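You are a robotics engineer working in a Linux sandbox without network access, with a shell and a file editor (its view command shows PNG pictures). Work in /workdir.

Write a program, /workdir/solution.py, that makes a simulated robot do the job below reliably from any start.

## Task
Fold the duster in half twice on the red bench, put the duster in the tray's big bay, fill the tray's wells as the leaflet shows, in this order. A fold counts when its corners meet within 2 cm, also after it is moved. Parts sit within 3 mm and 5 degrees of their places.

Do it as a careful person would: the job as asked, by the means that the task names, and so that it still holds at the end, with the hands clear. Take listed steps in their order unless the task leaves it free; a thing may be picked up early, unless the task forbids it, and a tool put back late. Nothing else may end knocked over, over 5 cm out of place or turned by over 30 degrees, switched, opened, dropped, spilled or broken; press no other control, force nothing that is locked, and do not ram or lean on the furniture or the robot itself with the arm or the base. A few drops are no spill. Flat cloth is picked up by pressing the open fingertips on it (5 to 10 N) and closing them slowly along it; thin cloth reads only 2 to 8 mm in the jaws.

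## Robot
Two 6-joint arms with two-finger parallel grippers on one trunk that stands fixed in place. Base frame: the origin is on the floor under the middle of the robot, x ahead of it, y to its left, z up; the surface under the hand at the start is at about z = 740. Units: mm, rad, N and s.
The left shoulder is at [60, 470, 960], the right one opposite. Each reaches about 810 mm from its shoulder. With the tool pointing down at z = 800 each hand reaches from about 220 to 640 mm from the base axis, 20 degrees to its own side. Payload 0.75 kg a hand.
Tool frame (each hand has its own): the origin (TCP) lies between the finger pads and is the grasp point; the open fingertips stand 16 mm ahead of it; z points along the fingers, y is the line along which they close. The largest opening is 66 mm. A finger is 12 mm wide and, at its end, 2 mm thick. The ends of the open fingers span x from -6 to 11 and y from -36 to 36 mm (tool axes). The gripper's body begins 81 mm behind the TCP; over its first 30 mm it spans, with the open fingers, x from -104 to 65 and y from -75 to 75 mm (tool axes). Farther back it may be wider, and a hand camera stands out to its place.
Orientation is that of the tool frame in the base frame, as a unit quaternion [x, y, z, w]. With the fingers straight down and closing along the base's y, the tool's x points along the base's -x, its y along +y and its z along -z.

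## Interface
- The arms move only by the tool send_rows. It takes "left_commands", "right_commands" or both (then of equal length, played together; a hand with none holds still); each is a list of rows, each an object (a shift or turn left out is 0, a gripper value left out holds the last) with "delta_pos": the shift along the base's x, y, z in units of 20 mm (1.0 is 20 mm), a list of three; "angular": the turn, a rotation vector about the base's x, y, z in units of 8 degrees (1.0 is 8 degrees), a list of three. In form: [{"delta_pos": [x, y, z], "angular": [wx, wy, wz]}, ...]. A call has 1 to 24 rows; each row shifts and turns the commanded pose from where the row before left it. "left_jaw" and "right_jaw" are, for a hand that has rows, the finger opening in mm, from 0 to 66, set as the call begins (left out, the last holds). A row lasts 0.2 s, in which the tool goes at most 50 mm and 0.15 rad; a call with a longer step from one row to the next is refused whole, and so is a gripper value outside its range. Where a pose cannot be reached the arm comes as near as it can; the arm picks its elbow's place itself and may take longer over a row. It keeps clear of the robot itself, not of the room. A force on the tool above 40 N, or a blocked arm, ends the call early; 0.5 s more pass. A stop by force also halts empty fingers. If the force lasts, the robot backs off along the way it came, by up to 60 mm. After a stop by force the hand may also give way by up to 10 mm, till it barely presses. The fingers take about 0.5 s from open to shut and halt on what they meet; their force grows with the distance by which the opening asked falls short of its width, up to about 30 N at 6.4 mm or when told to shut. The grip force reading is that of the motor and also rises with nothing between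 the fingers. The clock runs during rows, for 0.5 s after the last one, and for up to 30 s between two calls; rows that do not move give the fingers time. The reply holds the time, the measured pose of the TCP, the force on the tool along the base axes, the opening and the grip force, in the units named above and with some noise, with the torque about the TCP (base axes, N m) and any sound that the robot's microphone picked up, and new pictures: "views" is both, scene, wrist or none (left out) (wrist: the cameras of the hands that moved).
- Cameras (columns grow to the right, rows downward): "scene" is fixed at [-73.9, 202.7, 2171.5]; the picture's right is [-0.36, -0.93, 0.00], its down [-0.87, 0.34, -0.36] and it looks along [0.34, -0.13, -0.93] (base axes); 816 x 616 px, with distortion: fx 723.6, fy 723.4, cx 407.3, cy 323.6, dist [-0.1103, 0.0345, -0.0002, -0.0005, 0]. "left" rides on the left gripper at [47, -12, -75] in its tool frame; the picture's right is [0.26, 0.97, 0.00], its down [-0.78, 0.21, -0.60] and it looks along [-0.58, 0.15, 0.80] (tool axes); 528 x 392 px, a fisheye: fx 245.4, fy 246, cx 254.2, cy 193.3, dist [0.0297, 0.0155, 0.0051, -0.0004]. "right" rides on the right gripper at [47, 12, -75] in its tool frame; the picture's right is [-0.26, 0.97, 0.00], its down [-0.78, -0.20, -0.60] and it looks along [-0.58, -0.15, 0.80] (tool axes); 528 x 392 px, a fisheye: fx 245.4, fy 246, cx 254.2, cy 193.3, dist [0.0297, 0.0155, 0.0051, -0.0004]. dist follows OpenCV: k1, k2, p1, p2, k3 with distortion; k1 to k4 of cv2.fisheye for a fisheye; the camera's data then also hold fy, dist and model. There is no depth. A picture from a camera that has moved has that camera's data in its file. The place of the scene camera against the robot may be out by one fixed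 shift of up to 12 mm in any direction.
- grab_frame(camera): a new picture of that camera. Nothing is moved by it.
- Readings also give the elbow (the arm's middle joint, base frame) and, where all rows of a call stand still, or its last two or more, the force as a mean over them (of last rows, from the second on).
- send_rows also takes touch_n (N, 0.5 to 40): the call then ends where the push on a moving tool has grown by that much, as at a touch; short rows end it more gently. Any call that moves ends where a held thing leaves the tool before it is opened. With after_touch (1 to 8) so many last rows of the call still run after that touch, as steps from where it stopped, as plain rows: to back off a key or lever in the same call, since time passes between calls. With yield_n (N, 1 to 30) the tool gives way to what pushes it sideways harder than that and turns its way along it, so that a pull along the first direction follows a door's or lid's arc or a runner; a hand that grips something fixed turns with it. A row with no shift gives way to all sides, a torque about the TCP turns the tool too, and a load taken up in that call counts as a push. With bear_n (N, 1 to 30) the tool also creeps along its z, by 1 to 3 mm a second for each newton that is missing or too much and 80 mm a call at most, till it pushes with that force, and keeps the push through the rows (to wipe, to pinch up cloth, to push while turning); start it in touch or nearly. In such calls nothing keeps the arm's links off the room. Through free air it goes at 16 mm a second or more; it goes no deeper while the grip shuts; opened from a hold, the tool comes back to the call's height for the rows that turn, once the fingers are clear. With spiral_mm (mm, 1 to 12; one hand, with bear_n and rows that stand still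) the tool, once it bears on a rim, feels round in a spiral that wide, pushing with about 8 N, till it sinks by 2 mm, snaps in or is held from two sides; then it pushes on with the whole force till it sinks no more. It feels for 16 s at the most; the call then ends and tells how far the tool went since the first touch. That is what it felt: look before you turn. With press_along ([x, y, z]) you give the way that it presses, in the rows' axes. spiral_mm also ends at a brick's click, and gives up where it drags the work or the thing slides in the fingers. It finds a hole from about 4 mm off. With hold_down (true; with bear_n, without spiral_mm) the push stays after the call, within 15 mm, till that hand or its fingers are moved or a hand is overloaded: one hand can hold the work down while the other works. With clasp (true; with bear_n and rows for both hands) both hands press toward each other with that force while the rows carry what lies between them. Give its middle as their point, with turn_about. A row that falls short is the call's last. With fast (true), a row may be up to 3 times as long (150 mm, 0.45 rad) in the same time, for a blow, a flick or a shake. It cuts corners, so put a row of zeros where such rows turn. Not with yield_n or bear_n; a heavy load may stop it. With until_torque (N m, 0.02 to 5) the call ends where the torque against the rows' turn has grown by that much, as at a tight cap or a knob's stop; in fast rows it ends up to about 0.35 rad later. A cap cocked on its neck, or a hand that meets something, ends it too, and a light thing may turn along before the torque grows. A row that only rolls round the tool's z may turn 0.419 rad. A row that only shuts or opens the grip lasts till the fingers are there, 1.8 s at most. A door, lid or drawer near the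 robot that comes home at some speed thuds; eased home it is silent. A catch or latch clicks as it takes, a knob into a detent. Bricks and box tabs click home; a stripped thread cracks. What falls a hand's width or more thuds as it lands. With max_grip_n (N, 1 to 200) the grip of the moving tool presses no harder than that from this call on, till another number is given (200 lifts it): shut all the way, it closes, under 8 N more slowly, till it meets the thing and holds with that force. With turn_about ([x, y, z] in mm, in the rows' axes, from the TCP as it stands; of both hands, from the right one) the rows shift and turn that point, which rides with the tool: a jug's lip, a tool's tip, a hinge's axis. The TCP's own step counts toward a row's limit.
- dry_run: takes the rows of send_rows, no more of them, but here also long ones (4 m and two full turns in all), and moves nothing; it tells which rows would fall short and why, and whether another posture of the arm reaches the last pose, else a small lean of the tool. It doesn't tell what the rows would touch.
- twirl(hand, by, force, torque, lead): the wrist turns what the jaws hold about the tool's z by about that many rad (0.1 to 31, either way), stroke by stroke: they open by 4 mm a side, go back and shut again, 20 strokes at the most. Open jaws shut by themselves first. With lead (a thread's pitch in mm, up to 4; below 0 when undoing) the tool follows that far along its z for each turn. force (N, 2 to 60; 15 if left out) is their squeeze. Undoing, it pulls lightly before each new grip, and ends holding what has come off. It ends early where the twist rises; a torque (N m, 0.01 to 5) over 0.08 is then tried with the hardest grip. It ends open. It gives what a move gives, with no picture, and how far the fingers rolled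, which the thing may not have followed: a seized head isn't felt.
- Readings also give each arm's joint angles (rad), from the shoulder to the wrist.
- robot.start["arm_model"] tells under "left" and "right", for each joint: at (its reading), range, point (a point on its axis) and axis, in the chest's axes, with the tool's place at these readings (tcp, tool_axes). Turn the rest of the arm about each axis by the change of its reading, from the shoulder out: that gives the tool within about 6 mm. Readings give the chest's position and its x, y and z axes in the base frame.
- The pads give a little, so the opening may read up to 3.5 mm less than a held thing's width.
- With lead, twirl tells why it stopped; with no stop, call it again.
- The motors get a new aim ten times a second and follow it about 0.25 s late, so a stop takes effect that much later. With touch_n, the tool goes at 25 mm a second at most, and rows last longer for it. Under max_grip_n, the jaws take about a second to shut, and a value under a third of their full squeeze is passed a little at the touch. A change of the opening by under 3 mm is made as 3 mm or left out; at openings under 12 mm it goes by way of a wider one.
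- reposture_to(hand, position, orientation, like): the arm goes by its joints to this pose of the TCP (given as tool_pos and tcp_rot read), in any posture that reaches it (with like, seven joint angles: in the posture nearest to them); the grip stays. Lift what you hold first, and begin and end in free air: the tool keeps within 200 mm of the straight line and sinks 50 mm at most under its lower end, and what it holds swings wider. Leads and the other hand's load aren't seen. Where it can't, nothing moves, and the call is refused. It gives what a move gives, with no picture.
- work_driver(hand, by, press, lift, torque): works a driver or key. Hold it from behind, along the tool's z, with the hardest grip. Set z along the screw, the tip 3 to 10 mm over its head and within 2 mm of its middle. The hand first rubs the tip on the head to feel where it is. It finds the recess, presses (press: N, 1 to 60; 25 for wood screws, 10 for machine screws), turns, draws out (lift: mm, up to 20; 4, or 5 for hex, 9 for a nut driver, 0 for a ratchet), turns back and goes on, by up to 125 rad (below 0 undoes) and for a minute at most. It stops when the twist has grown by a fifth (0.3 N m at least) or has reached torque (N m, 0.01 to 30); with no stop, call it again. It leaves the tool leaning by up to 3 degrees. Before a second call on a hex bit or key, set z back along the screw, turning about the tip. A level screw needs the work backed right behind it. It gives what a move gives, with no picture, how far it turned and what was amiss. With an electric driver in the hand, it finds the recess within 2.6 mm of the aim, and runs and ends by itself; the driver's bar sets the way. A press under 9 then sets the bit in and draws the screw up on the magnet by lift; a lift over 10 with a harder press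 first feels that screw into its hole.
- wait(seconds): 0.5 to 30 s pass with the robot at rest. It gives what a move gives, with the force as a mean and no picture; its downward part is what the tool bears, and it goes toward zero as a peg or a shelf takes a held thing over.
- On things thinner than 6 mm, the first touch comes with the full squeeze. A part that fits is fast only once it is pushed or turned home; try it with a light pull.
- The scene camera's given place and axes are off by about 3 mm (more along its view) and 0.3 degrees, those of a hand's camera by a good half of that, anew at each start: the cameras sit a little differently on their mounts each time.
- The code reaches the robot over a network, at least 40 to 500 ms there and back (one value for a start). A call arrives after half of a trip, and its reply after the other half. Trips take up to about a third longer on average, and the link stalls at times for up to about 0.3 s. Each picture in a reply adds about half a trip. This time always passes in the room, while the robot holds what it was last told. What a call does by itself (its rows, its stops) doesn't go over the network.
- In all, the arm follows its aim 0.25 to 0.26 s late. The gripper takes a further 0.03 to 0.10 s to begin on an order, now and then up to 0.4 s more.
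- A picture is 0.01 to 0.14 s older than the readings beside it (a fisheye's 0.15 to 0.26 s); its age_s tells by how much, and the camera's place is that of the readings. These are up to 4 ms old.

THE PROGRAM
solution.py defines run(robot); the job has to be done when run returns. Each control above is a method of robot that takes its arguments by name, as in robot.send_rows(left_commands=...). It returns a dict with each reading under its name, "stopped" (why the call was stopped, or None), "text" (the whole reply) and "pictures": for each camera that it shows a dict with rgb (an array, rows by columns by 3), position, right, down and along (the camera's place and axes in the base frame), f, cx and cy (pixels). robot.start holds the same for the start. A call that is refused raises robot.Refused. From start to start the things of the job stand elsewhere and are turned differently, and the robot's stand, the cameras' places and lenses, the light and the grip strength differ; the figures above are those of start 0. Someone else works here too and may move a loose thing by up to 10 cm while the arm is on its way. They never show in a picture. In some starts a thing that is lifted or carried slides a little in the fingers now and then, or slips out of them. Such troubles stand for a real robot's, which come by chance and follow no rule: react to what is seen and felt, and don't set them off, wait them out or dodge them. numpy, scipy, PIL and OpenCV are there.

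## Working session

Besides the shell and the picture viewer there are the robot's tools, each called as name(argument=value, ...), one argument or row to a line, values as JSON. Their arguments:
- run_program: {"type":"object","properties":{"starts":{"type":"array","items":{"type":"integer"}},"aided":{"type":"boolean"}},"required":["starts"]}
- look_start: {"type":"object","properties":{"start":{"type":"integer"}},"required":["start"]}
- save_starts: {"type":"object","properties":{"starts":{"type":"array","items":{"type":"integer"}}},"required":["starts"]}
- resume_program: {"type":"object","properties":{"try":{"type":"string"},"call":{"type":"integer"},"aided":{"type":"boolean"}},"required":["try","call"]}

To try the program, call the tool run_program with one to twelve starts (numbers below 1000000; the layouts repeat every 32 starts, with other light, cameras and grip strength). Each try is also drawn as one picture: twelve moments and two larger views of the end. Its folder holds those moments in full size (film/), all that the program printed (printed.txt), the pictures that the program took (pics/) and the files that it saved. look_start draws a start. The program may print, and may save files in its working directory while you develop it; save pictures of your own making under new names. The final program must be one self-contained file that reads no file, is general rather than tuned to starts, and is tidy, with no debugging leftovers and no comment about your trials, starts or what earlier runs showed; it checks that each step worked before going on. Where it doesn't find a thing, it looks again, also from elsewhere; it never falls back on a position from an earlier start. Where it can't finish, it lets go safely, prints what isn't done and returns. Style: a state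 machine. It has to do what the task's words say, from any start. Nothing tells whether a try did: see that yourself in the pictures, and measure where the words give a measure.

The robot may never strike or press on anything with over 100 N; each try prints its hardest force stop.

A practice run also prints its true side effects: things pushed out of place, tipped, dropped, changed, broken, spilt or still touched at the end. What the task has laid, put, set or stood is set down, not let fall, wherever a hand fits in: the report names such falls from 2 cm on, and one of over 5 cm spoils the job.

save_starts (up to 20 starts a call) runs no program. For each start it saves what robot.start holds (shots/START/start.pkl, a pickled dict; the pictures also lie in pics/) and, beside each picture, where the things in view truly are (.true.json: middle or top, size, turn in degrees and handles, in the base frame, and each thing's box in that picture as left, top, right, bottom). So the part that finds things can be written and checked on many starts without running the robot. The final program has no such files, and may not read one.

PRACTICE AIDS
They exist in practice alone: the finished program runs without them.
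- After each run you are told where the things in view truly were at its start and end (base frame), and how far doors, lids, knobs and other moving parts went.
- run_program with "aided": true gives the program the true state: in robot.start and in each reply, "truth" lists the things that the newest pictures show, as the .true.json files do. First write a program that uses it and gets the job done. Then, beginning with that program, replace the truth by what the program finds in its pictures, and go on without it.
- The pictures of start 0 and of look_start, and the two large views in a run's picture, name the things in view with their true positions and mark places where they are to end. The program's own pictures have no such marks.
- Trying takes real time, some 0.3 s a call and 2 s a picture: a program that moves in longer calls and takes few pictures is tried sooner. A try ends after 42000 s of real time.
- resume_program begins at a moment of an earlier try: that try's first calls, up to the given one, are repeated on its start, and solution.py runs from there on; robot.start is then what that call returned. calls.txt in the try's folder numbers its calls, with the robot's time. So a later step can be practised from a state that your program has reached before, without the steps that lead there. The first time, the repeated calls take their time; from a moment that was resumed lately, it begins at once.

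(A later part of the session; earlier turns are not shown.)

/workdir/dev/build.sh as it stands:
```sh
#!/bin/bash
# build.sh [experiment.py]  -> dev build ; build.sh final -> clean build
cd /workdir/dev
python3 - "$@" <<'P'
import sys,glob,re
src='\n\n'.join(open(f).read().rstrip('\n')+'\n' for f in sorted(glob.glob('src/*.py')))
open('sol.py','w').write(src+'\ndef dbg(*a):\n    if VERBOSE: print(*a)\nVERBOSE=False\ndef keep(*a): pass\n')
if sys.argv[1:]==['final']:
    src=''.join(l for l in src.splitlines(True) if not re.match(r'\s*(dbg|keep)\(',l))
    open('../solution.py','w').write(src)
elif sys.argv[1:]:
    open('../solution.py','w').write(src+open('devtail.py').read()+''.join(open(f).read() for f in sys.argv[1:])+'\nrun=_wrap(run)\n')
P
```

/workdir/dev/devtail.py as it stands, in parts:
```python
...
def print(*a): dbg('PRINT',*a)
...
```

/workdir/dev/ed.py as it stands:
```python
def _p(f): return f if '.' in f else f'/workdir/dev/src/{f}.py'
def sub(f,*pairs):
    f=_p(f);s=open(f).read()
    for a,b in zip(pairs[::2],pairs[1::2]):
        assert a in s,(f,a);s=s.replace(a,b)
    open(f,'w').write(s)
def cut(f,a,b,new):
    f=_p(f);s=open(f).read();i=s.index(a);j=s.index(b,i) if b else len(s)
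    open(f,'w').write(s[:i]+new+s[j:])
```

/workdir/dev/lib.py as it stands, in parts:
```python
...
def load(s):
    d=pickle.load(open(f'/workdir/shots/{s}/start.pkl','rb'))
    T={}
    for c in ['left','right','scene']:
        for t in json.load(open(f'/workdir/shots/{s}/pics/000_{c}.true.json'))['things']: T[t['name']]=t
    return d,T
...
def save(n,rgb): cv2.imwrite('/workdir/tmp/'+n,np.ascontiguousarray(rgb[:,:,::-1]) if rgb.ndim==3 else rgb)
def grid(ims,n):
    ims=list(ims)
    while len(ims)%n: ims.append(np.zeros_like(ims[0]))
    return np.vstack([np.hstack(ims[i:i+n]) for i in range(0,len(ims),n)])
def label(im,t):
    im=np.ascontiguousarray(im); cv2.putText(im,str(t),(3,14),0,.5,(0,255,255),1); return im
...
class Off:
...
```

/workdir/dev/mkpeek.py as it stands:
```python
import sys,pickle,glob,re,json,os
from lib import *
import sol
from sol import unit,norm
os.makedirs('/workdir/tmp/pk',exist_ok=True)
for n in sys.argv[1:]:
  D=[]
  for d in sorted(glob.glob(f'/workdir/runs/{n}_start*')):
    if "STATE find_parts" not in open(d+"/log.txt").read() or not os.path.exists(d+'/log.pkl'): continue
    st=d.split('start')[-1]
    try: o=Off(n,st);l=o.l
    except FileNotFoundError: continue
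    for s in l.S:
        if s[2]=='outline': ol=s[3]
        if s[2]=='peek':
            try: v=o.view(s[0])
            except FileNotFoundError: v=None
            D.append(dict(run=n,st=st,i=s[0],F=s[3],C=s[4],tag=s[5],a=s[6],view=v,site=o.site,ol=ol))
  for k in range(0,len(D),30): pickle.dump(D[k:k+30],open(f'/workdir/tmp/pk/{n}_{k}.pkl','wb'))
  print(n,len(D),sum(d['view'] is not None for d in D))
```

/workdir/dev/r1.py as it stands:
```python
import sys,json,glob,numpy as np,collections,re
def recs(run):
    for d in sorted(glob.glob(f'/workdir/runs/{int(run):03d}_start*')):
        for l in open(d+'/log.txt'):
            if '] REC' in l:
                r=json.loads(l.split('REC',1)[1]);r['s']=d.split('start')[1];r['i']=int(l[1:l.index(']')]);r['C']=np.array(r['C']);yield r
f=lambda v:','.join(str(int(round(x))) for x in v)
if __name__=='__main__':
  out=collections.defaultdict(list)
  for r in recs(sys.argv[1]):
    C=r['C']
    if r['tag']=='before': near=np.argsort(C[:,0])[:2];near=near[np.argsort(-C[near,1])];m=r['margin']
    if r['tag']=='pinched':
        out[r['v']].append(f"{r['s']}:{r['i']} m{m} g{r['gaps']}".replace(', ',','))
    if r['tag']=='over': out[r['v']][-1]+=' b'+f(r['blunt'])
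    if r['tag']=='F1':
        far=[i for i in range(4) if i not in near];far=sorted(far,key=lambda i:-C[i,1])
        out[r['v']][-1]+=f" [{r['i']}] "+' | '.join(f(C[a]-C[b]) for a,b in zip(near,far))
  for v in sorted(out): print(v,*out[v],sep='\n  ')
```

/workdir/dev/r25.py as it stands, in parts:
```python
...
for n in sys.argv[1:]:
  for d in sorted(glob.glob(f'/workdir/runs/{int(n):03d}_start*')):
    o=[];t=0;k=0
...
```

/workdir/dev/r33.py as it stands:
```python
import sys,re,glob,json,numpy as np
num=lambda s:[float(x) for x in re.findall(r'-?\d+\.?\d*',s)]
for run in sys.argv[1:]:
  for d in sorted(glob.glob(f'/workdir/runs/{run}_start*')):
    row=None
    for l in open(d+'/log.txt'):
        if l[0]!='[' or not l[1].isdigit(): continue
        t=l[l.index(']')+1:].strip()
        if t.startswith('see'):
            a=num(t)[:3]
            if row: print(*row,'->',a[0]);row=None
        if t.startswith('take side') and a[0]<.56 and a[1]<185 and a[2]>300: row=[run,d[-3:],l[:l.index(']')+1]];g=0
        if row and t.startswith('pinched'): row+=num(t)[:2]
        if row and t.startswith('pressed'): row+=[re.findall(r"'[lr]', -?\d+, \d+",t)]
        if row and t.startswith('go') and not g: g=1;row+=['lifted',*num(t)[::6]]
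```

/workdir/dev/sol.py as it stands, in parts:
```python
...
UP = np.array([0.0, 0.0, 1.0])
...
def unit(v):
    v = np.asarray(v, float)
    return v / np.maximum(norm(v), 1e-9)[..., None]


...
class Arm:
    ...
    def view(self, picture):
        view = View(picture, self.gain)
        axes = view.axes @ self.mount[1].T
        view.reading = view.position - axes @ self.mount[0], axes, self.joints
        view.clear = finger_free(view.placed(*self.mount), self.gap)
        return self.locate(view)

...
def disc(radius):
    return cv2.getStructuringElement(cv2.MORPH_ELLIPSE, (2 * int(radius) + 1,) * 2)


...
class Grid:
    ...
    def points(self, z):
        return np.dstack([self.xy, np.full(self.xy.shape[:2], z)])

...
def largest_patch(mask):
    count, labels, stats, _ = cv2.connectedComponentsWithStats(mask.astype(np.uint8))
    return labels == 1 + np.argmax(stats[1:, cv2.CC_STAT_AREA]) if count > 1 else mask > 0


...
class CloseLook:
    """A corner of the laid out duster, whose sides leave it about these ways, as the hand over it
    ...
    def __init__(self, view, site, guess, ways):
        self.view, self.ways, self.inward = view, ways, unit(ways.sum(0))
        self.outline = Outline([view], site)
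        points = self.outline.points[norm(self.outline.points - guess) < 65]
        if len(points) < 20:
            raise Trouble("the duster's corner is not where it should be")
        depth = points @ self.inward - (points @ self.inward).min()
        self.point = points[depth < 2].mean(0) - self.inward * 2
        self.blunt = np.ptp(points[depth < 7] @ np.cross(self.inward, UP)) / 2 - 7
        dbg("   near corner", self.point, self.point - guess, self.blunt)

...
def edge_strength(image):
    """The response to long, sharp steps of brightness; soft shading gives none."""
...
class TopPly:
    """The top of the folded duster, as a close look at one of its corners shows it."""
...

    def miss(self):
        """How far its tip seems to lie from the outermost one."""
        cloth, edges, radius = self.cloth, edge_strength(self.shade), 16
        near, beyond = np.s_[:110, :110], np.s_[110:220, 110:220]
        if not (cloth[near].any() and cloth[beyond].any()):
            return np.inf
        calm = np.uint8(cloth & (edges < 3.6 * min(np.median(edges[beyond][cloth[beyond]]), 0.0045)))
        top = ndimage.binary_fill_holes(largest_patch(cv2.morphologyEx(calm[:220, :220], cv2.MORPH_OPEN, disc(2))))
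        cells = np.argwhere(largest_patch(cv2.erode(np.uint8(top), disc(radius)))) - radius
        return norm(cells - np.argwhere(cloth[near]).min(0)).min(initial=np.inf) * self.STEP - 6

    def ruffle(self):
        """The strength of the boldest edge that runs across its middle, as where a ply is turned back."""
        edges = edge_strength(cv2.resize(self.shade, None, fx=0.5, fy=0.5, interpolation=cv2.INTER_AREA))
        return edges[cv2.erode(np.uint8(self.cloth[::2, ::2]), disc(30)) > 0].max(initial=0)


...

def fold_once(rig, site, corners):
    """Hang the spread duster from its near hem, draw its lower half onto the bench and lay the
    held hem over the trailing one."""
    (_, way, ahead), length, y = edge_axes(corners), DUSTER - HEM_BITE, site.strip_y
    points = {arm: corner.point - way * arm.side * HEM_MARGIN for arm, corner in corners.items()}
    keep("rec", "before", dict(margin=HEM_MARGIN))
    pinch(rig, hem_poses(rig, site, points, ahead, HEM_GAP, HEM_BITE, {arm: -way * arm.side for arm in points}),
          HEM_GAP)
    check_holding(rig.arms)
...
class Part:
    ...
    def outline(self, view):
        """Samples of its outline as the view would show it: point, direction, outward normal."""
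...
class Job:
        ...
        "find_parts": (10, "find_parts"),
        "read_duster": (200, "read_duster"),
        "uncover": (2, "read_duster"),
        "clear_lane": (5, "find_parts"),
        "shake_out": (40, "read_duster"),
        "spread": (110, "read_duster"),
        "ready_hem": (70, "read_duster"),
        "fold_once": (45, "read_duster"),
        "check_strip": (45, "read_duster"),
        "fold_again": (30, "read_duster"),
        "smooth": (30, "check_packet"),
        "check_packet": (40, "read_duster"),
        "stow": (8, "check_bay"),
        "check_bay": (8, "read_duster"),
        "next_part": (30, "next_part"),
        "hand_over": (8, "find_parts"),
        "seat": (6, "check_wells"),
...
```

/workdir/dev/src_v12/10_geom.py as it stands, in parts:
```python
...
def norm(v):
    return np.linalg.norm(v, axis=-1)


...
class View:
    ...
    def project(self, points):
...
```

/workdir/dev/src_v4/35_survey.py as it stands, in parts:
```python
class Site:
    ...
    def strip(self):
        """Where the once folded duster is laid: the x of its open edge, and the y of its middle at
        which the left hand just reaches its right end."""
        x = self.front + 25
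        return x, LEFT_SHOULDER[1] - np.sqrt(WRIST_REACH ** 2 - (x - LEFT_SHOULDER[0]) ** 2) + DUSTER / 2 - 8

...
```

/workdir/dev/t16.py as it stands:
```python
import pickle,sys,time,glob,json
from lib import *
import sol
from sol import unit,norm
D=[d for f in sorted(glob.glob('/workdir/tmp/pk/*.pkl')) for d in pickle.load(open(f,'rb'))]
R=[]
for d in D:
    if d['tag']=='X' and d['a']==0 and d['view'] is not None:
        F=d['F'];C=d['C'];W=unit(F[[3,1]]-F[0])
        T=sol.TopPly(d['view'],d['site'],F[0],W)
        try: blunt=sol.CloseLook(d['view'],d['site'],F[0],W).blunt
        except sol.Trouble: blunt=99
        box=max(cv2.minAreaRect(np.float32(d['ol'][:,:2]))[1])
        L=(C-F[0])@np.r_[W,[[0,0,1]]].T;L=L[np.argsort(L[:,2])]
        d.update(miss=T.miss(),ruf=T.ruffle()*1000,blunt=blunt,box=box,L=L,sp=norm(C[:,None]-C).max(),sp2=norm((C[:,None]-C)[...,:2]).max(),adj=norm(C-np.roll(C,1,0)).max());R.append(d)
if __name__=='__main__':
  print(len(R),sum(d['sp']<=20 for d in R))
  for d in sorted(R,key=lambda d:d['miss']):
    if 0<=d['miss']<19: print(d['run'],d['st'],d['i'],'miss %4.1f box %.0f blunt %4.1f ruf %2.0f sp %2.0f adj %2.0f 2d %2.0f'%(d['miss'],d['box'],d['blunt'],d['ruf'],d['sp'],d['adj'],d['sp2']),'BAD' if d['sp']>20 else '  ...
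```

```bash
cd /workdir/dev; cat > r36.py <<'P'
from r1 import *
from numpy.linalg import norm
import glob
num=lambda s:[float(x) for x in re.findall(r'-?\d+\.?\d*',s)]
A=[]
for n in sys.argv[1:]:
 for d in sorted(glob.glob(f'/workdir/runs/{int(n):03d}_start*')):
  a=None
  for l in open(d+'/log.txt'):
    if l[0]!='[' or not l[1].isdigit(): continue
    x=l[l.index(']')+1:].strip()
    if x.startswith('STATE'): state=x.split()[1]
    if a and state=='fold_once' and x.startswith('pinched'): a['g']=num(x)[:2]
    if a and state=='fold_once' and x.startswith('go'): v=np.array(num(x)).reshape(2,6);a['tip']=v[:,1:4];a['g2']=v[:,0];a['yt']=v[:,4:]
    if a and state=='check_strip' and x.startswith('near corner'): a['seen'].append(num(x)[:3])
    if not x.startswith('REC'): continue
    r=json.loads(x[4:]);C=np.array(r['C']);t=r['tag']
    if t=='before':
        near=np.argsort(C[:,0])[:2];near=near[np.argsort(-C[near,1])]
        far=sorted([i for i in range(4) if i not in near],key=lambda i:-C[i,1]);a=dict(id=d[-3:]+l[:l.index(']')+1],seen=[],n=n)
    if t=='over' and state=='fold_once': a.update(ends=np.array(r['ends']),B0=C[far],T0=C[near])
    if t=='laid' and state=='fold_once': a.update(B=C[far],T=C[near]);A.append(a)
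if __name__=='__main__':
 for a in A:
    s=a['id']
    for k in(0,1):
        s+=f" | off {f(a['T'][k]-a['B'][k]):10s} see {f((a['ends'][k]-a['B0'][k])[:2]):6s} z{a['B0'][k,2]-741:2.0f} mv {f((a['B'][k]-a['B0'][k])[:1]):2s} T-tip {f((a['T'][k]-a['tip'][k])[:2]):8s} g{a['g2'][k]}"+(f" est {(a['seen'][k][0]-a['ends'][k][0]):3.0f}" if len(a['seen'])>1 else '')
    if a['n']==sys.argv[-1]: print(s)
P
python3 r36.py 62
```

```text
214[95] | off 10,-2,11   see 1,2    z 1 mv -5 T-tip -16,35   g1.8 est  -4 | off 1,0,3      see 1,2    z 0 mv -1 T-tip -23,-37  g1.8 est  -2
214[396] | off 6,2,7      see 0,-1   z 2 mv -6 T-tip -19,38   g1.9 est  -3 | off -1,15,13   see 1,1    z 0 mv -2 T-tip -27,-24  g1.6 est  -3
214[479] | off 0,3,4      see 2,0    z 0 mv 0  T-tip -24,35   g2.1 est   0 | off -2,1,-1    see -1,2   z 8 mv -1 T-tip -25,-39  g1.6 est  -2
215[320] | off -8,1,-9    see 0,-8   z20 mv -5 T-tip -34,38   g1.8 est  -5 | off -2,5,-1    see 2,-3   z 4 mv -4 T-tip -30,-26  g2.0 est  -2
215[525] | off 12,-9,21   see 7,-5   z 0 mv -8 T-tip -29,31   g1.6 est  -9 | off 4,4,13     see 2,-2   z 0 mv -7 T-tip -25,-28  g2.0 est  -6
216[229] | off 11,-12,22  see -10,4  z 0 mv -8 T-tip -9,18    g2.0 est  -8 | off -10,7,-7   see -9,9   z 6 mv 1  T-tip -20,-40  g1.6 est  -0
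216[518] | off 14,-11,15  see -10,3  z 4 mv -10 T-tip -10,16   g1.6 est  -7 | off -6,9,0     see -11,10 z 0 mv 0  T-tip -14,-35  g2.2 est   2
217[199] | off -4,-3,2    see 1,-1   z 4 mv -1 T-tip -26,33   g1.9 est  -1 | off 1,8,1      see 0,0    z 0 mv -1 T-tip -22,-35  g1.8 est  -1
217[378] | off 6,-8,7     see 1,-1   z 2 mv -8 T-tip -28,28   g2.5 est  -6 | off 5,0,2      see -1,1   z 0 mv 0  T-tip -12,-40  g1.8 est  -0
217[561] | off 2,-2,5     see 2,-1   z 0 mv -2 T-tip -21,33   g1.8 est  -2 | off 4,-1,13    see -1,1   z 0 mv 1  T-tip -17,-38  g1.6 est   2
218[183] | off 4,5,2      see 4,-4   z 0 mv 0  T-tip -22,40   g1.7 est   4 | off -7,12,0    see 3,1    z 0 mv 0  T-tip -32,-27  g1.7 est   0
218[367] | off 1,-3,1     see 6,-4   z 0 mv -1 T-tip -31,33   g1.7 est  -2 | off -10,3,3    see 6,-1   z 0 mv -1 T-tip -35,-37  g2.0 est -12
218[453] | off 3,-5,3     see 6,-3   z 0 mv -5 T-tip -30,31   g2.0 est  -6 | off 0,6,1      see 3,0    z 1 mv -1 T-tip -28,-35  g1.7 est  -1
218[637] | off 2,5,2      see 4,-5   z 7 mv -1 T-tip -26,39   g1.7 est   3 | off -2,-2,0    see 4,-1   z 0 mv 0  T-tip -24,-35  g2.0 est  -2
219[276] | off 7,8,0      see 7,-2   z 8 mv -8 T-tip -33,39   g1.4 est  -2 | off -14,1,1    see 6,1    z 0 mv 0  T-tip -40,-32  g2.0 est -11
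219[458] | off 4,2,7      see 10,-2  z 0 mv -6 T-tip -33,36   g1.7 est  -6 | off 8,5,8      see 6,1    z 0 mv -5 T-tip -28,-32  g1.7 est  -4
219[637] | off 7,-3,3     see 6,-2   z 7 mv -8 T-tip -31,34   g2.0 est  -5 | off 2,3,1      see 7,3    z 0 mv -3 T-tip -27,-38  g1.7 est  -4
220[155] | off 11,2,1     see 8,-2   z 0 mv -1 T-tip -20,35   g1.5 est  -1 | off -3,4,-3    see 2,-1   z 2 mv -1 T-tip -29,-28  g2.3 est  -2
220[352] | off 5,2,1      see 7,-5   z12 mv -7 T-tip -33,37   g1.5 est  -5 | off -2,5,5     see 0,0    z 0 mv -2 T-tip -26,-30  g2.3 est  -2
220[581] | off 19,7,15    see 7,-3   z 1 mv -3 T-tip -14,41   g1.5 est  -2 | off -19,18,1   see 2,-1   z 1 mv -1 T-tip -43,-14  g1.5 est -19
221[199] | off 3,-3,4     see -2,-2  z 0 mv -1 T-tip -18,33   g2.0 est  -0 | off -9,10,7    see -4,1   z 4 mv 0  T-tip -27,-30  g1.9 est  -1
221[686] | off -7,0,-2    see -4,0   z 3 mv 0  T-tip -25,35   g1.6 est  -5 | off 11,11,20   see -4,1   z 0 mv 0  T-tip -8,-26   g1.6 est   0
222[171] | off -3,-1,3    see 3,-1   z 2 mv -1 T-tip -27,33   g1.9 est  -2 | off 2,5,0      see 1,3    z 5 mv -4 T-tip -25,-37  g1.7 est  -2
222[369] | off 4,0,4      see 4,-1   z 0 mv -3 T-tip -23,35   g2.1 est  -4 | off 0,9,1      see 3,1    z 0 mv -2 T-tip -27,-33  g1.7 est  -3
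222[551] | off 8,-6,3     see 4,0    z 5 mv -7 T-tip -26,28   g2.3 est  -7 | off 9,1,18     see 1,2    z 0 mv -6 T-tip -18,-33  g1.7 est  -4
223[419] | off -6,0,1     see -3,-3  z 0 mv 0  T-tip -23,34   g1.8 est  -2 | off -2,-1,9    see 2,1    z 0 mv -4 T-tip -32,-35  g1.6 est  -7
223[507] | off 5,3,0      see 0,-2   z 0 mv -3 T-tip -18,39   g1.4 est  -1 | off -13,11,-8  see 0,2    z 9 mv 0  T-tip -37,-26  g1.8 est -10
224[166] | off 6,1,0      see -1,2   z 4 mv -9 T-tip -28,29   g2.2 est  -6 | off -14,0,0    see 1,2    z 0 mv 0  T-tip -35,-40  g2.2 est -13
224[424] | off -2,-1,1    see -4,1   z12 mv -4 T-tip -24,36   g2.0 est   2 | off -1,2,4     see 1,2    z 3 mv -1 T-tip -27,-38  g2.2 est  -1
224[560] | off 6,3,12     see 0,1    z 4 mv -4 T-tip -21,38   g1.6 est  -2 | off -6,11,5    see -1,4   z 0 mv -2 T-tip -30,-31  g1.8 est  -2
224[669] | off -7,0,-1    see -1,1   z 8 mv -1 T-tip -28,32   g1.8 est  -4 | off 6,2,1      see 2,2    z 0 mv -6 T-tip -24,-37  g1.8 est  -6
225[139] | off 10,2,4     see -9,3   z 0 mv -9 T-tip -13,30   g1.8 est  -8 | off -15,11,-1  see -6,6   z 4 mv 1  T-tip -29,-31  g1.8 est  -9
225[452] | off 2,-4,15    see -12,1  z 6 mv -3 T-tip -12,26   g1.8 est   1 | off -14,5,1    see -6,5   z 0 mv 0  T-tip -28,-37  g2.1 est -11
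225[591] | off -4,-8,12   see -10,3  z 6 mv -5 T-tip -20,24   g1.8 est  -2 | off 0,10,0     see -6,7   z 3 mv -5 T-tip -21,-33  g2.1 est  -4
```

```bash
cd /workdir/dev; python3 mkpeek.py 062; python3 - <<'P'
import pickle,glob,collections,sol,numpy as np
from sol import *
D=[d for f in sorted(glob.glob('/workdir/tmp/pk/*.pkl')) for d in pickle.load(open(f,'rb'))]
G=collections.defaultdict(list)
for d in D:
    if d['view'] is not None:
        F=d['F'];W=unit(F[[3,1]]-F[0]) if np.ndim(F)==2 and len(F)==4 else None
        G[d['run'],d['tag'],str(d['a'])].append((d['view'].position-F[0])@np.r_[W,[[0,0,1]]].T if W is not None else np.zeros(3))
for k,v in G.items(): print(k,len(v),np.median(v,0).round())
P
grep -ln peek exp*.py; grep -n -B8 -A3 "'peek'" exp3[0-4].py | cut -c1-220 | head -70
```

```text
062 78 78
('055', 'X', '0') 20 [-42. -24. 129.]
('055', 'X', '25') 20 [-24.  -6. 142.]
('055', 'near', '0') 11 [-24. -43. 126.]
('055', 'near', '25') 11 [ -6. -25. 134.]
('056', 'X', '0') 14 [-45. -18. 130.]
('056', 'Y', '0') 14 [-46. -15. 132.]
('056', 'near', '0') 5 [-20. -43. 125.]
('057', 'X', '0') 16 [-40. -27. 129.]
('057', 'X', '1') 14 [   9. -123.   68.]
('057', 'X', '2') 16 [-36.  30. 141.]
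('057', 'near', '0') 9 [-23. -42. 124.]
('058', 'X', '0') 12 [-35. -14. 129.]
('058', 'X', '10') 12 [-35. -14. 129.]
('058', 'X', '20') 12 [-35. -14. 129.]
('058', 'X', '1') 8 [ -17. -126.   69.]
('059', 'X', '0') 16 [-36. -20. 131.]
('060', 'X', '0') 25 [-34. -19. 129.]
('062', 'X', '0') 78 [-35. -18. 132.]
exp25.py
exp29.py
exp30.py
exp31.py
exp32.py
exp33.py
exp34.py
exp35.py
exp31.py-1-
exp31.py-2-class Job3(Job):
exp31.py-3-    def peek(s,tag,**k):
exp31.py-4-        g=s.rig;F=s.outline.frame();L=g.left;d=unit(F[2]-F[0])
exp31.py-5-        for yaw,h,t,a in ((-45,60,0,25),(-70,14,25,-35)):
exp31.py-6-            p=L.eased(F[0]+along(yaw*DEG)*a+UP*h,yaw*DEG,leaning(yaw*DEG,t*DEG),tip=TIP,most=0)
exp31.py:7:            if p and room(p,OPEN,s.site.blocks())>5: travel(g,{L:p},jaws={L:OPEN});g.look(L);keep('peek',F)
exp31.py-8-        rec(tag,F=F,**k);travel(g,{L:L.rest})
exp31.py-9-    def smooth(s):
exp31.py-10-        global WIPE_HEIGHT
--
exp32.py-1-
exp32.py-2-def peek(g,site,arm,o,tag,**k):
exp32.py-3-    F=o.frame();z=site.floor(o.middle)
exp32.py-4-    for h,a in ((36,0),(50,25)):
exp32.py-5-        p=arm.eased(at_height(F[0],z)+along(-45*DEG)*a+UP*h,-45*DEG,tip=TIP,most=20*DEG)
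exp32.py-6-        if p and room(p,OPEN,site.blocks())>5: 
exp32.py:7:            (g.move({arm:[p]},rest=2) if a and norm(arm.p-p[0])<60 else travel(g,{arm:p},jaws={arm:OPEN}));g.look(arm);keep('peek',F,TC(),tag,a)
exp32.py-8-    rec(tag,F=F,box=np.array(o.box()),**k);travel(g,{arm:arm.rest})
exp32.py-9-def stow(rig,site,corner,v,F):
exp32.py-10-    arm=rig.right;ty=site.tray[2];mid=site.on_tray(*BIG_BAY[:2],TRAY_FLOOR_Z)
--
exp33.py-1-
exp33.py-2-def peek(g,site,arm,o,tag,**k):
exp33.py-3-    F=o.frame();z=site.floor(o.middle)
exp33.py-4-    p=arm.eased(at_height(F[0],z)+UP*36,-45*DEG,tip=TIP,most=20*DEG)
exp33.py-5-    if p and room(p,OPEN,site.blocks())>5: 
exp33.py:6:        (g.move({arm:[p]},rest=3,jaws={arm:OPEN}) if norm(arm.p-p[0])<90 else travel(g,{arm:p},jaws={arm:OPEN}));g.look(arm);keep('peek',F,TC(),tag,0)
exp33.py-7-    rec(tag,F=F,box=np.array(o.box()),**k)
exp33.py-8-_un=unfurl
exp33.py-9-def unfurl(hold,way,ahead):
--
exp34.py-1-
exp34.py-2-def peek(g,site,arm,o,tag,**k):
exp34.py-3-    F=o.frame();z=site.floor(o.middle)
exp34.py-4-    p=arm.eased(at_height(F[0],z)+UP*36,-45*DEG,tip=TIP,most=20*DEG)
exp34.py-5-    if p and room(p,OPEN,site.blocks())>5: 
exp34.py:6:        (g.move({arm:[p]},rest=3,jaws={arm:OPEN}) if norm(arm.p-p[0])<90 else travel(g,{arm:p},jaws={arm:OPEN}));g.look(arm);keep('peek',F,TC(),tag,0)
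exp34.py-7-        for a,yaw,t,b,h in ((1,-90,35,-35,22),(2,0,0,10,50)):
exp34.py-8-            q=arm.eased(at_height(F[0],z)+along(0)*15*(a==1)+along(-np.pi/2)*20*(a==2)+along(yaw*DEG)*b+UP*h,yaw*DEG,leaning(yaw*DEG,t*DEG),tip=TIP,most=15*DEG)
exp34.py:9:            if tag=='X' and q and room(q,OPEN,site.blocks())>5: g.move({arm:[q]},rest=3);g.look(arm);keep('peek',F,TC(),tag,a)
exp34.py-10-    rec(tag,F=F,box=np.array(o.box()),**k)
exp34.py-11-_un=lay_end
exp34.py-12-def lay_end(hold,over,way):
```

```bash
cd /workdir/dev; cat > t27.py <<'P'
from t16 import *
first={}
ims=[]
def crop(d,tag):
    v=d['view'];px=v.project(d['C']) if hasattr(v,'project') else v.pixel(d['C'])
    c=np.int32(px.mean(0));r=45;k=3.3
    im=np.pad(v.rgb,((r,r),(r,r),(0,0)))[c[1]:c[1]+2*r,c[0]:c[0]+2*r];im=cv2.resize(im,None,fx=k,fy=k,interpolation=cv2.INTER_CUBIC)
    im=np.uint8(np.clip(im*(200/np.percentile(im,98)),0,255))
    for p in px: cv2.circle(im,tuple(np.int32((p-c+r+.5)*k).tolist()),2,(0,0,255),-1)
    return label(im,tag)
prev=None
for d in R:
    rep=prev and (prev['run'],prev['st'])==(d['run'],d['st']) and d['i']-prev['i']<30;prev=d
    if rep: continue
    if d['miss']<16 and d['box']<168 and d['blunt']<6.5 and d['ruf']<23 and d['sp']>20: ims.append(crop(d,f"{d['st']}:{d['i']} {d['sp']:.0f} m{d['miss']:.0f} b{d['blunt']:.0f}"));print(d['st'],d['L'].round().tolist(),d['ruf'])
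for d in D:
    if d['a']==1 and d['view'] is not None and len(ims)<20:
        C=d['C'];sp=norm(C[:,None]-C).max()
        if sp<28: ims.append(crop(d,f"{d['st']} side {sp:.0f} z{np.ptp(C[:,2]):.0f}"))
save('a.png',grid(ims,5))
P
grep -n "def " src/10_geom.py | tail -14; python3 t27.py
```

```text
56:def tilt_of(axes):
61:def yaw_of(axes):
65:def to_world(place, points):
70:def to_local(place, points):
74:def segment_distance(points, a, b):
82:    def __init__(self, picture, gain=1.0):
96:    def placed(self, position, axes):
101:    def nudged(self, change):
104:    def project(self, points):
118:    def rays(self, pixels):
127:    def hit(self, pixels, z):
132:    def sample(self, image, points, mode=cv2.INTER_LINEAR):
135:    def sees(self, points):
139:def sample(image, pixels, mode=cv2.INTER_LINEAR):
105 [[2.0, 0.0, -1.0], [17.0, 14.0, 1.0], [4.0, -1.0, 6.0], [4.0, 7.0, 11.0]] 21.602697
132 [[5.0, 19.0, -1.0], [3.0, 22.0, 0.0], [6.0, 0.0, 6.0], [12.0, 5.0, 9.0]] 16.736029
183 [[-4.0, 9.0, -1.0], [-5.0, 12.0, 3.0], [4.0, -5.0, 7.0], [0.0, -5.0, 8.0]] 9.525433
183 [[-4.0, 10.0, -1.0], [-7.0, 13.0, 3.0], [10.0, 0.0, 11.0], [0.0, -2.0, 11.0]] 8.135262
189 [[1.0, -1.0, -1.0], [3.0, -3.0, 5.0], [14.0, 3.0, 16.0], [12.0, 5.0, 19.0]] 15.611884
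201 [[9.0, 15.0, -2.0], [6.0, 13.0, -1.0], [4.0, -0.0, 9.0], [2.0, 4.0, 15.0]] 13.150201
215 [[-0.0, 3.0, -1.0], [14.0, -3.0, 2.0], [-1.0, 12.0, 4.0], [4.0, 1.0, 13.0]] 17.082008
224 [[2.0, 2.0, -1.0], [-1.0, 5.0, 0.0], [5.0, -1.0, 5.0], [15.0, 5.0, 15.0]] 16.924412
```

View /workdir/tmp/a.png

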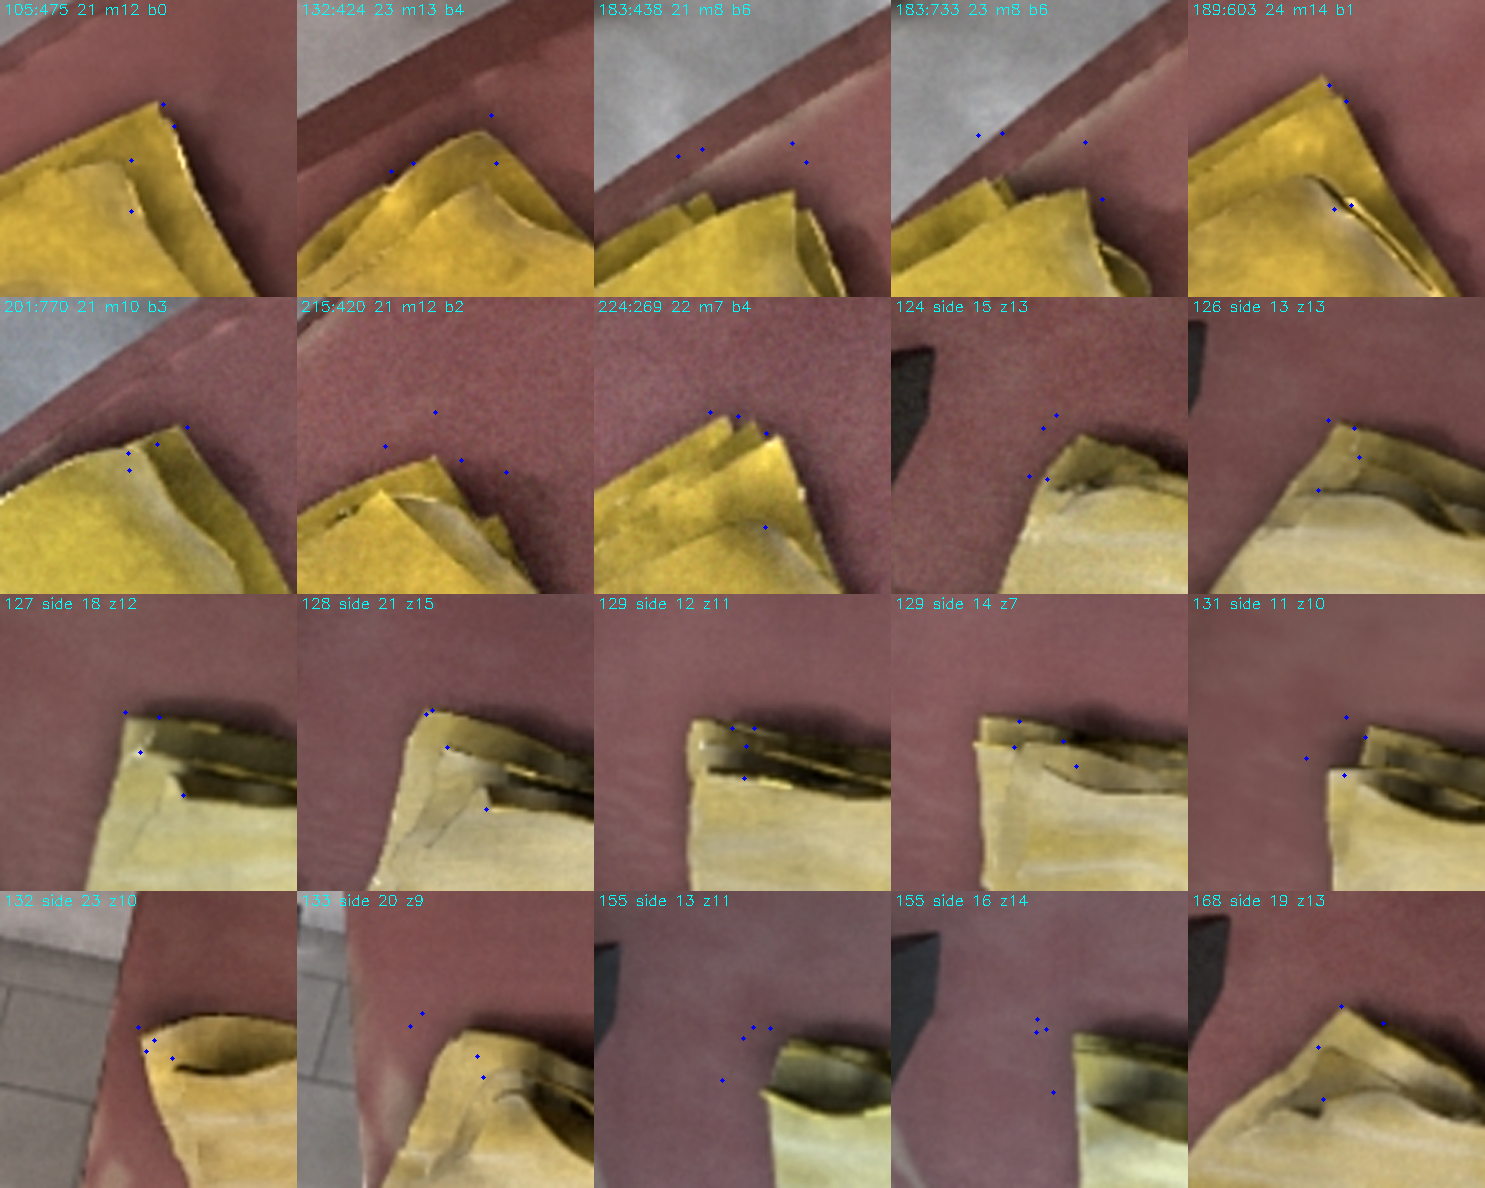

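```bash
cd /workdir/dev; python3 r33.py 062 | cut -c1-200; cat > r37.py <<'P'
from lib import *
import sol,sys
from sol import *
from r1 import recs,f
offs={}
rows=[]
for n in sys.argv[1:]:
  for r in recs(n):
    C=r['C'];t=r['tag']
    if t=='before':
        near=np.argsort(C[:,0])[:2];near=near[np.argsort(-C[near,1])]
        far=sorted([i for i in range(4) if i not in near],key=lambda i:-C[i,1])
    if t=='over' and np.ndim(r['ends'])==2: ends=np.array(r['ends']);io=r['i']
    if t in('S0','S'):
        if (n,r['s']) not in offs: offs={(n,r['s']):Off('%03d'%int(n),r['s'])}
        o=offs[n,r['s']];way=unit(ends[0]-ends[1]);ahead=np.cross(way,UP)
        for k in(0,1):
            W=np.array([ahead,way*(2*k-1)])
            c=CloseLook(o.view(r['i']-1+k),o.site,ends[k],W);m=TopPly(c.view,o.site,c.point,W).miss()
            e=CloseLook(o.view(io-1+k),o.site,ends[k],W)
            def lo(c): P=c.outline.points[norm(c.outline.points-c.point)<40];return (P@ahead).min()
            d=C[near[k]]-C[far[k]]
            rows.append((d@ahead,d@W[1],d[2],'LR'[k],r['s'],r['i'],(c.point-ends[k])@ahead,lo(c)-lo(e),c.blunt,min(m,99)))
import pickle;pickle.dump(rows,open('/workdir/tmp/strips.pkl','wb'))
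for w in sorted(rows):
    if w[0]<-5 or w[7]<-7 or w[0]>8: print('%3.0f %3.0f %3.0f %s %s:%d est %3.0f lo %3.0f b %2.0f m %2.0f'%w)
print(len(rows))
P
python3 r37.py 60 62 | pr -2 -t -w 130
```

```text
062 214 [456] ["'l', -97, 0", "'r', 83, 0"] 1.6 1.6 lifted 1.6 1.6 -> 0.88
062 218 [428] ["'l', -87, 0", "'r', 94, 0"] 1.7 1.7 lifted 1.7 1.7 -> 0.85
062 219 [361] ["'l', -82, 0", "'r', 98, 0"] 2.0 0.9 lifted 2.0 0.9 -> 0.32
062 223 [479] ["'l', -99, 0", "'r', 81, 0"] 2.0 0.4 ["'r', 81, 0"] 1.8 289.5 lifted 2.0 1.8 -> 0.87
062 224 [510] ["'l', -98, 7", "'r', 82, 7"] 2.0 2.0 lifted 2.0 2.0 -> 0.87
062 224 [646] ["'l', -93, 0", "'r', 88, 7"] 1.8 2.2 lifted 1.8 2.2 -> 0.89
062 225 [559] ["'l', -90, 0", "'r', 90, 7"] 0.0 2.1 ["'l', -90, 1"] 1.8 340.2 lifted 1.8 2.1 -> 0.85
-25  18	 -2 L 198:317 est -21 lo -19 b 12 m 19			  -6  -0   1 R 197:459 est  -5 lo  -5 b -1 m  6
-24   5	  1 L 193:377 est -20 lo -19 b -3 m 18			  -6  -1   1 L 201:716 est  -5 lo  -4 b	 1 m  3
-23   1	  6 R 193:377 est -22 lo -23 b	2 m  3			  -6   0   1 L 223:452 est  -2 lo  -1 b	 1 m  6
-23   3 -17 R 199:478 est -18 lo -13 b	0 m 17			  -5   9   0 R 216:552 est   2 lo  -3 b	 3 m  9
-19  18	  1 R 220:615 est -10 lo -19 b 12 m 24			  -2  -1   9 R 223:452 est  -6 lo  -7 b	 3 m  2
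-17   7	 -3 R 191:725 est -10 lo  -8 b -1 m 14			   1   3   1 L 191:669 est  -6 lo  -9 b	 3 m  9
-16   8	  0 R 191:305 est -14 lo -14 b	3 m 10			   4  10  12 L 190:383 est  -9 lo  -9 b -2 m 18
-15  11	 -1 R 225:173 est  -6 lo -11 b	6 m 11			   4  -2   7 R 190:383 est  -8 lo  -9 b	 2 m  4
-14   1	  0 R 224:200 est -13 lo -11 b	1 m  4			   4   2   6 L 193:538 est -11 lo -11 b -1 m  5
-14   2	  1 R 219:310 est -10 lo  -8 b	2 m  7			   8   2  -1 R 201:495 est  -7 lo  -9 b	 4 m  5
-14   5	  1 R 225:486 est -10 lo -10 b	1 m  6			   9   6  21 R 196:655 est  -4 lo  -4 b	 0 m 17
-13  11	 -8 R 223:540 est -10 lo  -9 b	8 m 16			   9   5   1 R 192:688 est  -3 lo  -0 b	 2 m 17
-13   4	  2 L 196:288 est -10 lo  -9 b	3 m  6			   9   1  18 R 222:584 est  -4 lo  -3 b	 1 m 11
-12   1	 -9 L 200:419 est -10 lo -14 b	3 m  6			   9  -3   0 R 196:288 est  -5 lo  -4 b	 3 m 20
-12   9	  4 R 195:758 est  -4 lo  -8 b	4 m  9			   9   9   4 L 192:525 est -10 lo  -9 b -2 m 13
-10   7	 -7 R 216:263 est  -0 lo  -1 b	5 m 10			  10   2  11 L 214:129 est  -4 lo  -7 b -0 m 24
-10   4	  3 R 218:400 est -11 lo -10 b	3 m  5			  10  -2   4 L 225:173 est  -8 lo  -7 b	 1 m 13
-10  10	  0 L 194:297 est  -1 lo  -7 b	5 m 13			  10  12  22 L 216:263 est  -8 lo  -7 b	 2 m 21
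 -9   5	  2 L 198:472 est  -7 lo  -8 b	3 m  7			  11  11  20 R 221:719 est   1 lo   1 b	 2 m 33
 -9   1	  7 R 191:556 est  -5 lo  -4 b -1 m  6			  11  -2   1 L 220:189 est  -1 lo  -0 b	 4 m 13
 -9  10	  7 R 221:233 est   2 lo  -6 b 10 m 15			  11  10  21 L 215:558 est  -7 lo  -5 b	 1 m 12
 -8  31	 -4 R 192:387 est   3 lo  -2 b	2 m 16			  12   4   3 L 198:245 est  -4 lo  -4 b	 1 m 19
 -8   2	 -4 R 195:455 est  -8 lo  -8 b	2 m  5			  12   4   4 R 190:211 est -12 lo -11 b -0 m 10
 -8  -1	 -9 L 215:354 est  -4 lo  -4 b	3 m  2			  12   5   3 L 201:271 est  -5 lo  -4 b	 1 m 20
 -7  -2	  6 R 194:692 est  -4 lo  -0 b	1 m  3			  13  12  15 L 216:552 est  -7 lo  -7 b	 0 m 30
 -7   1	 -4 L 195:455 est  -6 lo  -8 b	3 m  3			  16   1   0 R 194:297 est  -6 lo  -5 b	 1 m 20
 -7   0	 -5 R 200:240 est  -6 lo  -6 b	2 m  3			  18   1   3 R 191:669 est -24 lo -22 b	 1 m 22
 -7   0	 -1 L 224:702 est  -4 lo  -4 b	1 m  5			  19  -7  15 L 220:615 est  -3 lo  -3 b -0 m 22
 -7   0	 -2 L 221:719 est  -5 lo  -5 b -0 m  3			  20   3   5 L 195:758 est  -4 lo  -3 b -1 m 22
 -7   6	 -8 L 198:714 est   2 lo  -0 b	6 m  9			  22   7   7 L 194:433 est  -3 lo  -4 b -1 m 17
 -7  12	  0 R 218:217 est   0 lo  -4 b	4 m 12			  32   4  12 L 194:692 est -12 lo -12 b -1 m 21
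 -6  11	  5 R 224:593 est  -2 lo  -2 b	1 m  9			 142
```

```bash
cd /workdir/dev; cat > e2.py <<'P'
from ed import *
cut('40_cloth','    def miss(self):','    def ruffle','''    def inset(self):
        """How far its tip seems to lie inside the outermost plies, along each of the two ways."""
        cloth, edges, radius = self.cloth, edge_strength(self.shade), 16
        near, beyond = np.s_[:110, :110], np.s_[110:220, 110:220]
        if not (cloth[near].any() and cloth[beyond].any()):
            return np.full(2, np.inf)
        calm = np.uint8(cloth & (edges < 3.6 * min(np.median(edges[beyond][cloth[beyond]]), 0.0045)))
        top = ndimage.binary_fill_holes(largest_patch(cv2.morphologyEx(calm[:220, :220], cv2.MORPH_OPEN, disc(2))))
        cells = np.argwhere(largest_patch(cv2.erode(np.uint8(top), disc(radius)))) - radius
        return min(cells - np.argwhere(cloth[near]).min(0), key=norm, default=np.full(2, np.inf)) * self.STEP

    def miss(self):
        """How far its tip seems to lie from the outermost one."""
        return norm(self.inset()) - 6

''')
sub('r37.py','min(m,99)))','min(m,99),*np.minimum(TopPly(c.view,o.site,c.point,W).inset(),99)))',"m %2.0f'","m %2.0f (%2.0f %2.0f)'")
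P
python3 e2.py; ./build.sh; time python3 r37.py 60 62 | pr -2 -t -w 150
```

```text
-25  18	 -2 L 198:317 est -21 lo -19 b 12 m 19 (12 22)			    -6	-0   1 R 197:459 est  -5 lo  -5 b -1 m	6 (10  6)
-24   5	  1 L 193:377 est -20 lo -19 b -3 m 18 ( 8 22)			    -6	-1   1 L 201:716 est  -5 lo  -4 b  1 m	3 ( 6  8)
-23   1	  6 R 193:377 est -22 lo -23 b	2 m  3 ( 4  8)			    -6	 0   1 L 223:452 est  -2 lo  -1 b  1 m	6 ( 5 11)
-23   3 -17 R 199:478 est -18 lo -13 b	0 m 17 (16 18)			    -5	 9   0 R 216:552 est   2 lo  -3 b  3 m	9 ( 8 12)
-19  18	  1 R 220:615 est -10 lo -19 b 12 m 24 (18 24)			    -2	-1   9 R 223:452 est  -6 lo  -7 b  3 m	2 ( 6  5)
-17   7	 -3 R 191:725 est -10 lo  -8 b -1 m 14 (12 16)			     1	 3   1 L 191:669 est  -6 lo  -9 b  3 m	9 (12  9)
-16   8	  0 R 191:305 est -14 lo -14 b	3 m 10 (12 11)			     4	10  12 L 190:383 est  -9 lo  -9 b -2 m 18 ( 6 24)
-15  11	 -1 R 225:173 est  -6 lo -11 b	6 m 11 ( 9 15)			     4	-2   7 R 190:383 est  -8 lo  -9 b  2 m	4 ( 9  5)
-14   1	  0 R 224:200 est -13 lo -11 b	1 m  4 ( 6  7)			     4	 2   6 L 193:538 est -11 lo -11 b -1 m	5 ( 9  7)
-14   2	  1 R 219:310 est -10 lo  -8 b	2 m  7 ( 6 12)			     8	 2  -1 R 201:495 est  -7 lo  -9 b  4 m	5 ( 7  9)
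-14   5	  1 R 225:486 est -10 lo -10 b	1 m  6 (10  8)			     9	 6  21 R 196:655 est  -4 lo  -4 b  0 m 17 (13 18)
-13  11	 -8 R 223:540 est -10 lo  -9 b	8 m 16 ( 6 22)			     9	 5   1 R 192:688 est  -3 lo  -0 b  2 m 17 (22  8)
-13   4	  2 L 196:288 est -10 lo  -9 b	3 m  6 ( 8  8)			     9	 1  18 R 222:584 est  -4 lo  -3 b  1 m 11 ( 8 15)
-12   1	 -9 L 200:419 est -10 lo -14 b	3 m  6 ( 6 10)			     9	-3   0 R 196:288 est  -5 lo  -4 b  3 m 20 (26  4)
-12   9	  4 R 195:758 est  -4 lo  -8 b	4 m  9 ( 8 12)			     9	 9   4 L 192:525 est -10 lo  -9 b -2 m 13 (18  8)
-10   7	 -7 R 216:263 est  -0 lo  -1 b	5 m 10 ( 7 14)			    10	 2  11 L 214:129 est  -4 lo  -7 b -0 m 24 (28  9)
-10   4	  3 R 218:400 est -11 lo -10 b	3 m  5 ( 6 10)			    10	-2   4 L 225:173 est  -8 lo  -7 b  1 m 13 (18  8)
-10  10	  0 L 194:297 est  -1 lo  -7 b	5 m 13 (12 14)			    10	12  22 L 216:263 est  -8 lo  -7 b  2 m 21 (23 15)
 -9   5	  2 L 198:472 est  -7 lo  -8 b	3 m  7 ( 8 10)			    11	11  20 R 221:719 est   1 lo   1 b  2 m 33 (30 24)
 -9   1	  7 R 191:556 est  -5 lo  -4 b -1 m  6 (10  6)			    11	-2   1 L 220:189 est  -1 lo  -0 b  4 m 13 (18  6)
 -9  10	  7 R 221:233 est   2 lo  -6 b 10 m 15 (10 18)			    11	10  21 L 215:558 est  -7 lo  -5 b  1 m 12 (12 12)
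 -8  31	 -4 R 192:387 est   3 lo  -2 b	2 m 16 (15 16)			    12	 4   3 L 198:245 est  -4 lo  -4 b  1 m 19 (12 22)
 -8   2	 -4 R 195:455 est  -8 lo  -8 b	2 m  5 ( 6  9)			    12	 4   4 R 190:211 est -12 lo -11 b -0 m 10 (14  8)
 -8  -1	 -9 L 215:354 est  -4 lo  -4 b	3 m  2 ( 4  6)			    12	 5   3 L 201:271 est  -5 lo  -4 b  1 m 20 (25  8)
 -7  -2	  6 R 194:692 est  -4 lo  -0 b	1 m  3 ( 6  6)			    13	12  15 L 216:552 est  -7 lo  -7 b  0 m 30 (30 19)
 -7   1	 -4 L 195:455 est  -6 lo  -8 b	3 m  3 ( 6  7)			    16	 1   0 R 194:297 est  -6 lo  -5 b  1 m 20 (24 11)
 -7   0	 -5 R 200:240 est  -6 lo  -6 b	2 m  3 ( 6  6)			    18	 1   3 R 191:669 est -24 lo -22 b  1 m 22 (23 16)
 -7   0	 -1 L 224:702 est  -4 lo  -4 b	1 m  5 ( 8  8)			    19	-7  15 L 220:615 est  -3 lo  -3 b -0 m 22 (27  6)
 -7   0	 -2 L 221:719 est  -5 lo  -5 b -0 m  3 ( 6  6)			    20	 3   5 L 195:758 est  -4 lo  -3 b -1 m 22 (24 12)
 -7   6	 -8 L 198:714 est   2 lo  -0 b	6 m  9 ( 7 13)			    22	 7   7 L 194:433 est  -3 lo  -4 b -1 m 17 (16 16)
 -7  12	  0 R 218:217 est   0 lo  -4 b	4 m 12 ( 8 16)			    32	 4  12 L 194:692 est -12 lo -12 b -1 m 21 (26 10)
 -6  11	  5 R 224:593 est  -2 lo  -2 b	1 m  9 ( 8 12)			   142
real	1m3.947s
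user	1m3.893s
sys	0m1.518s
```

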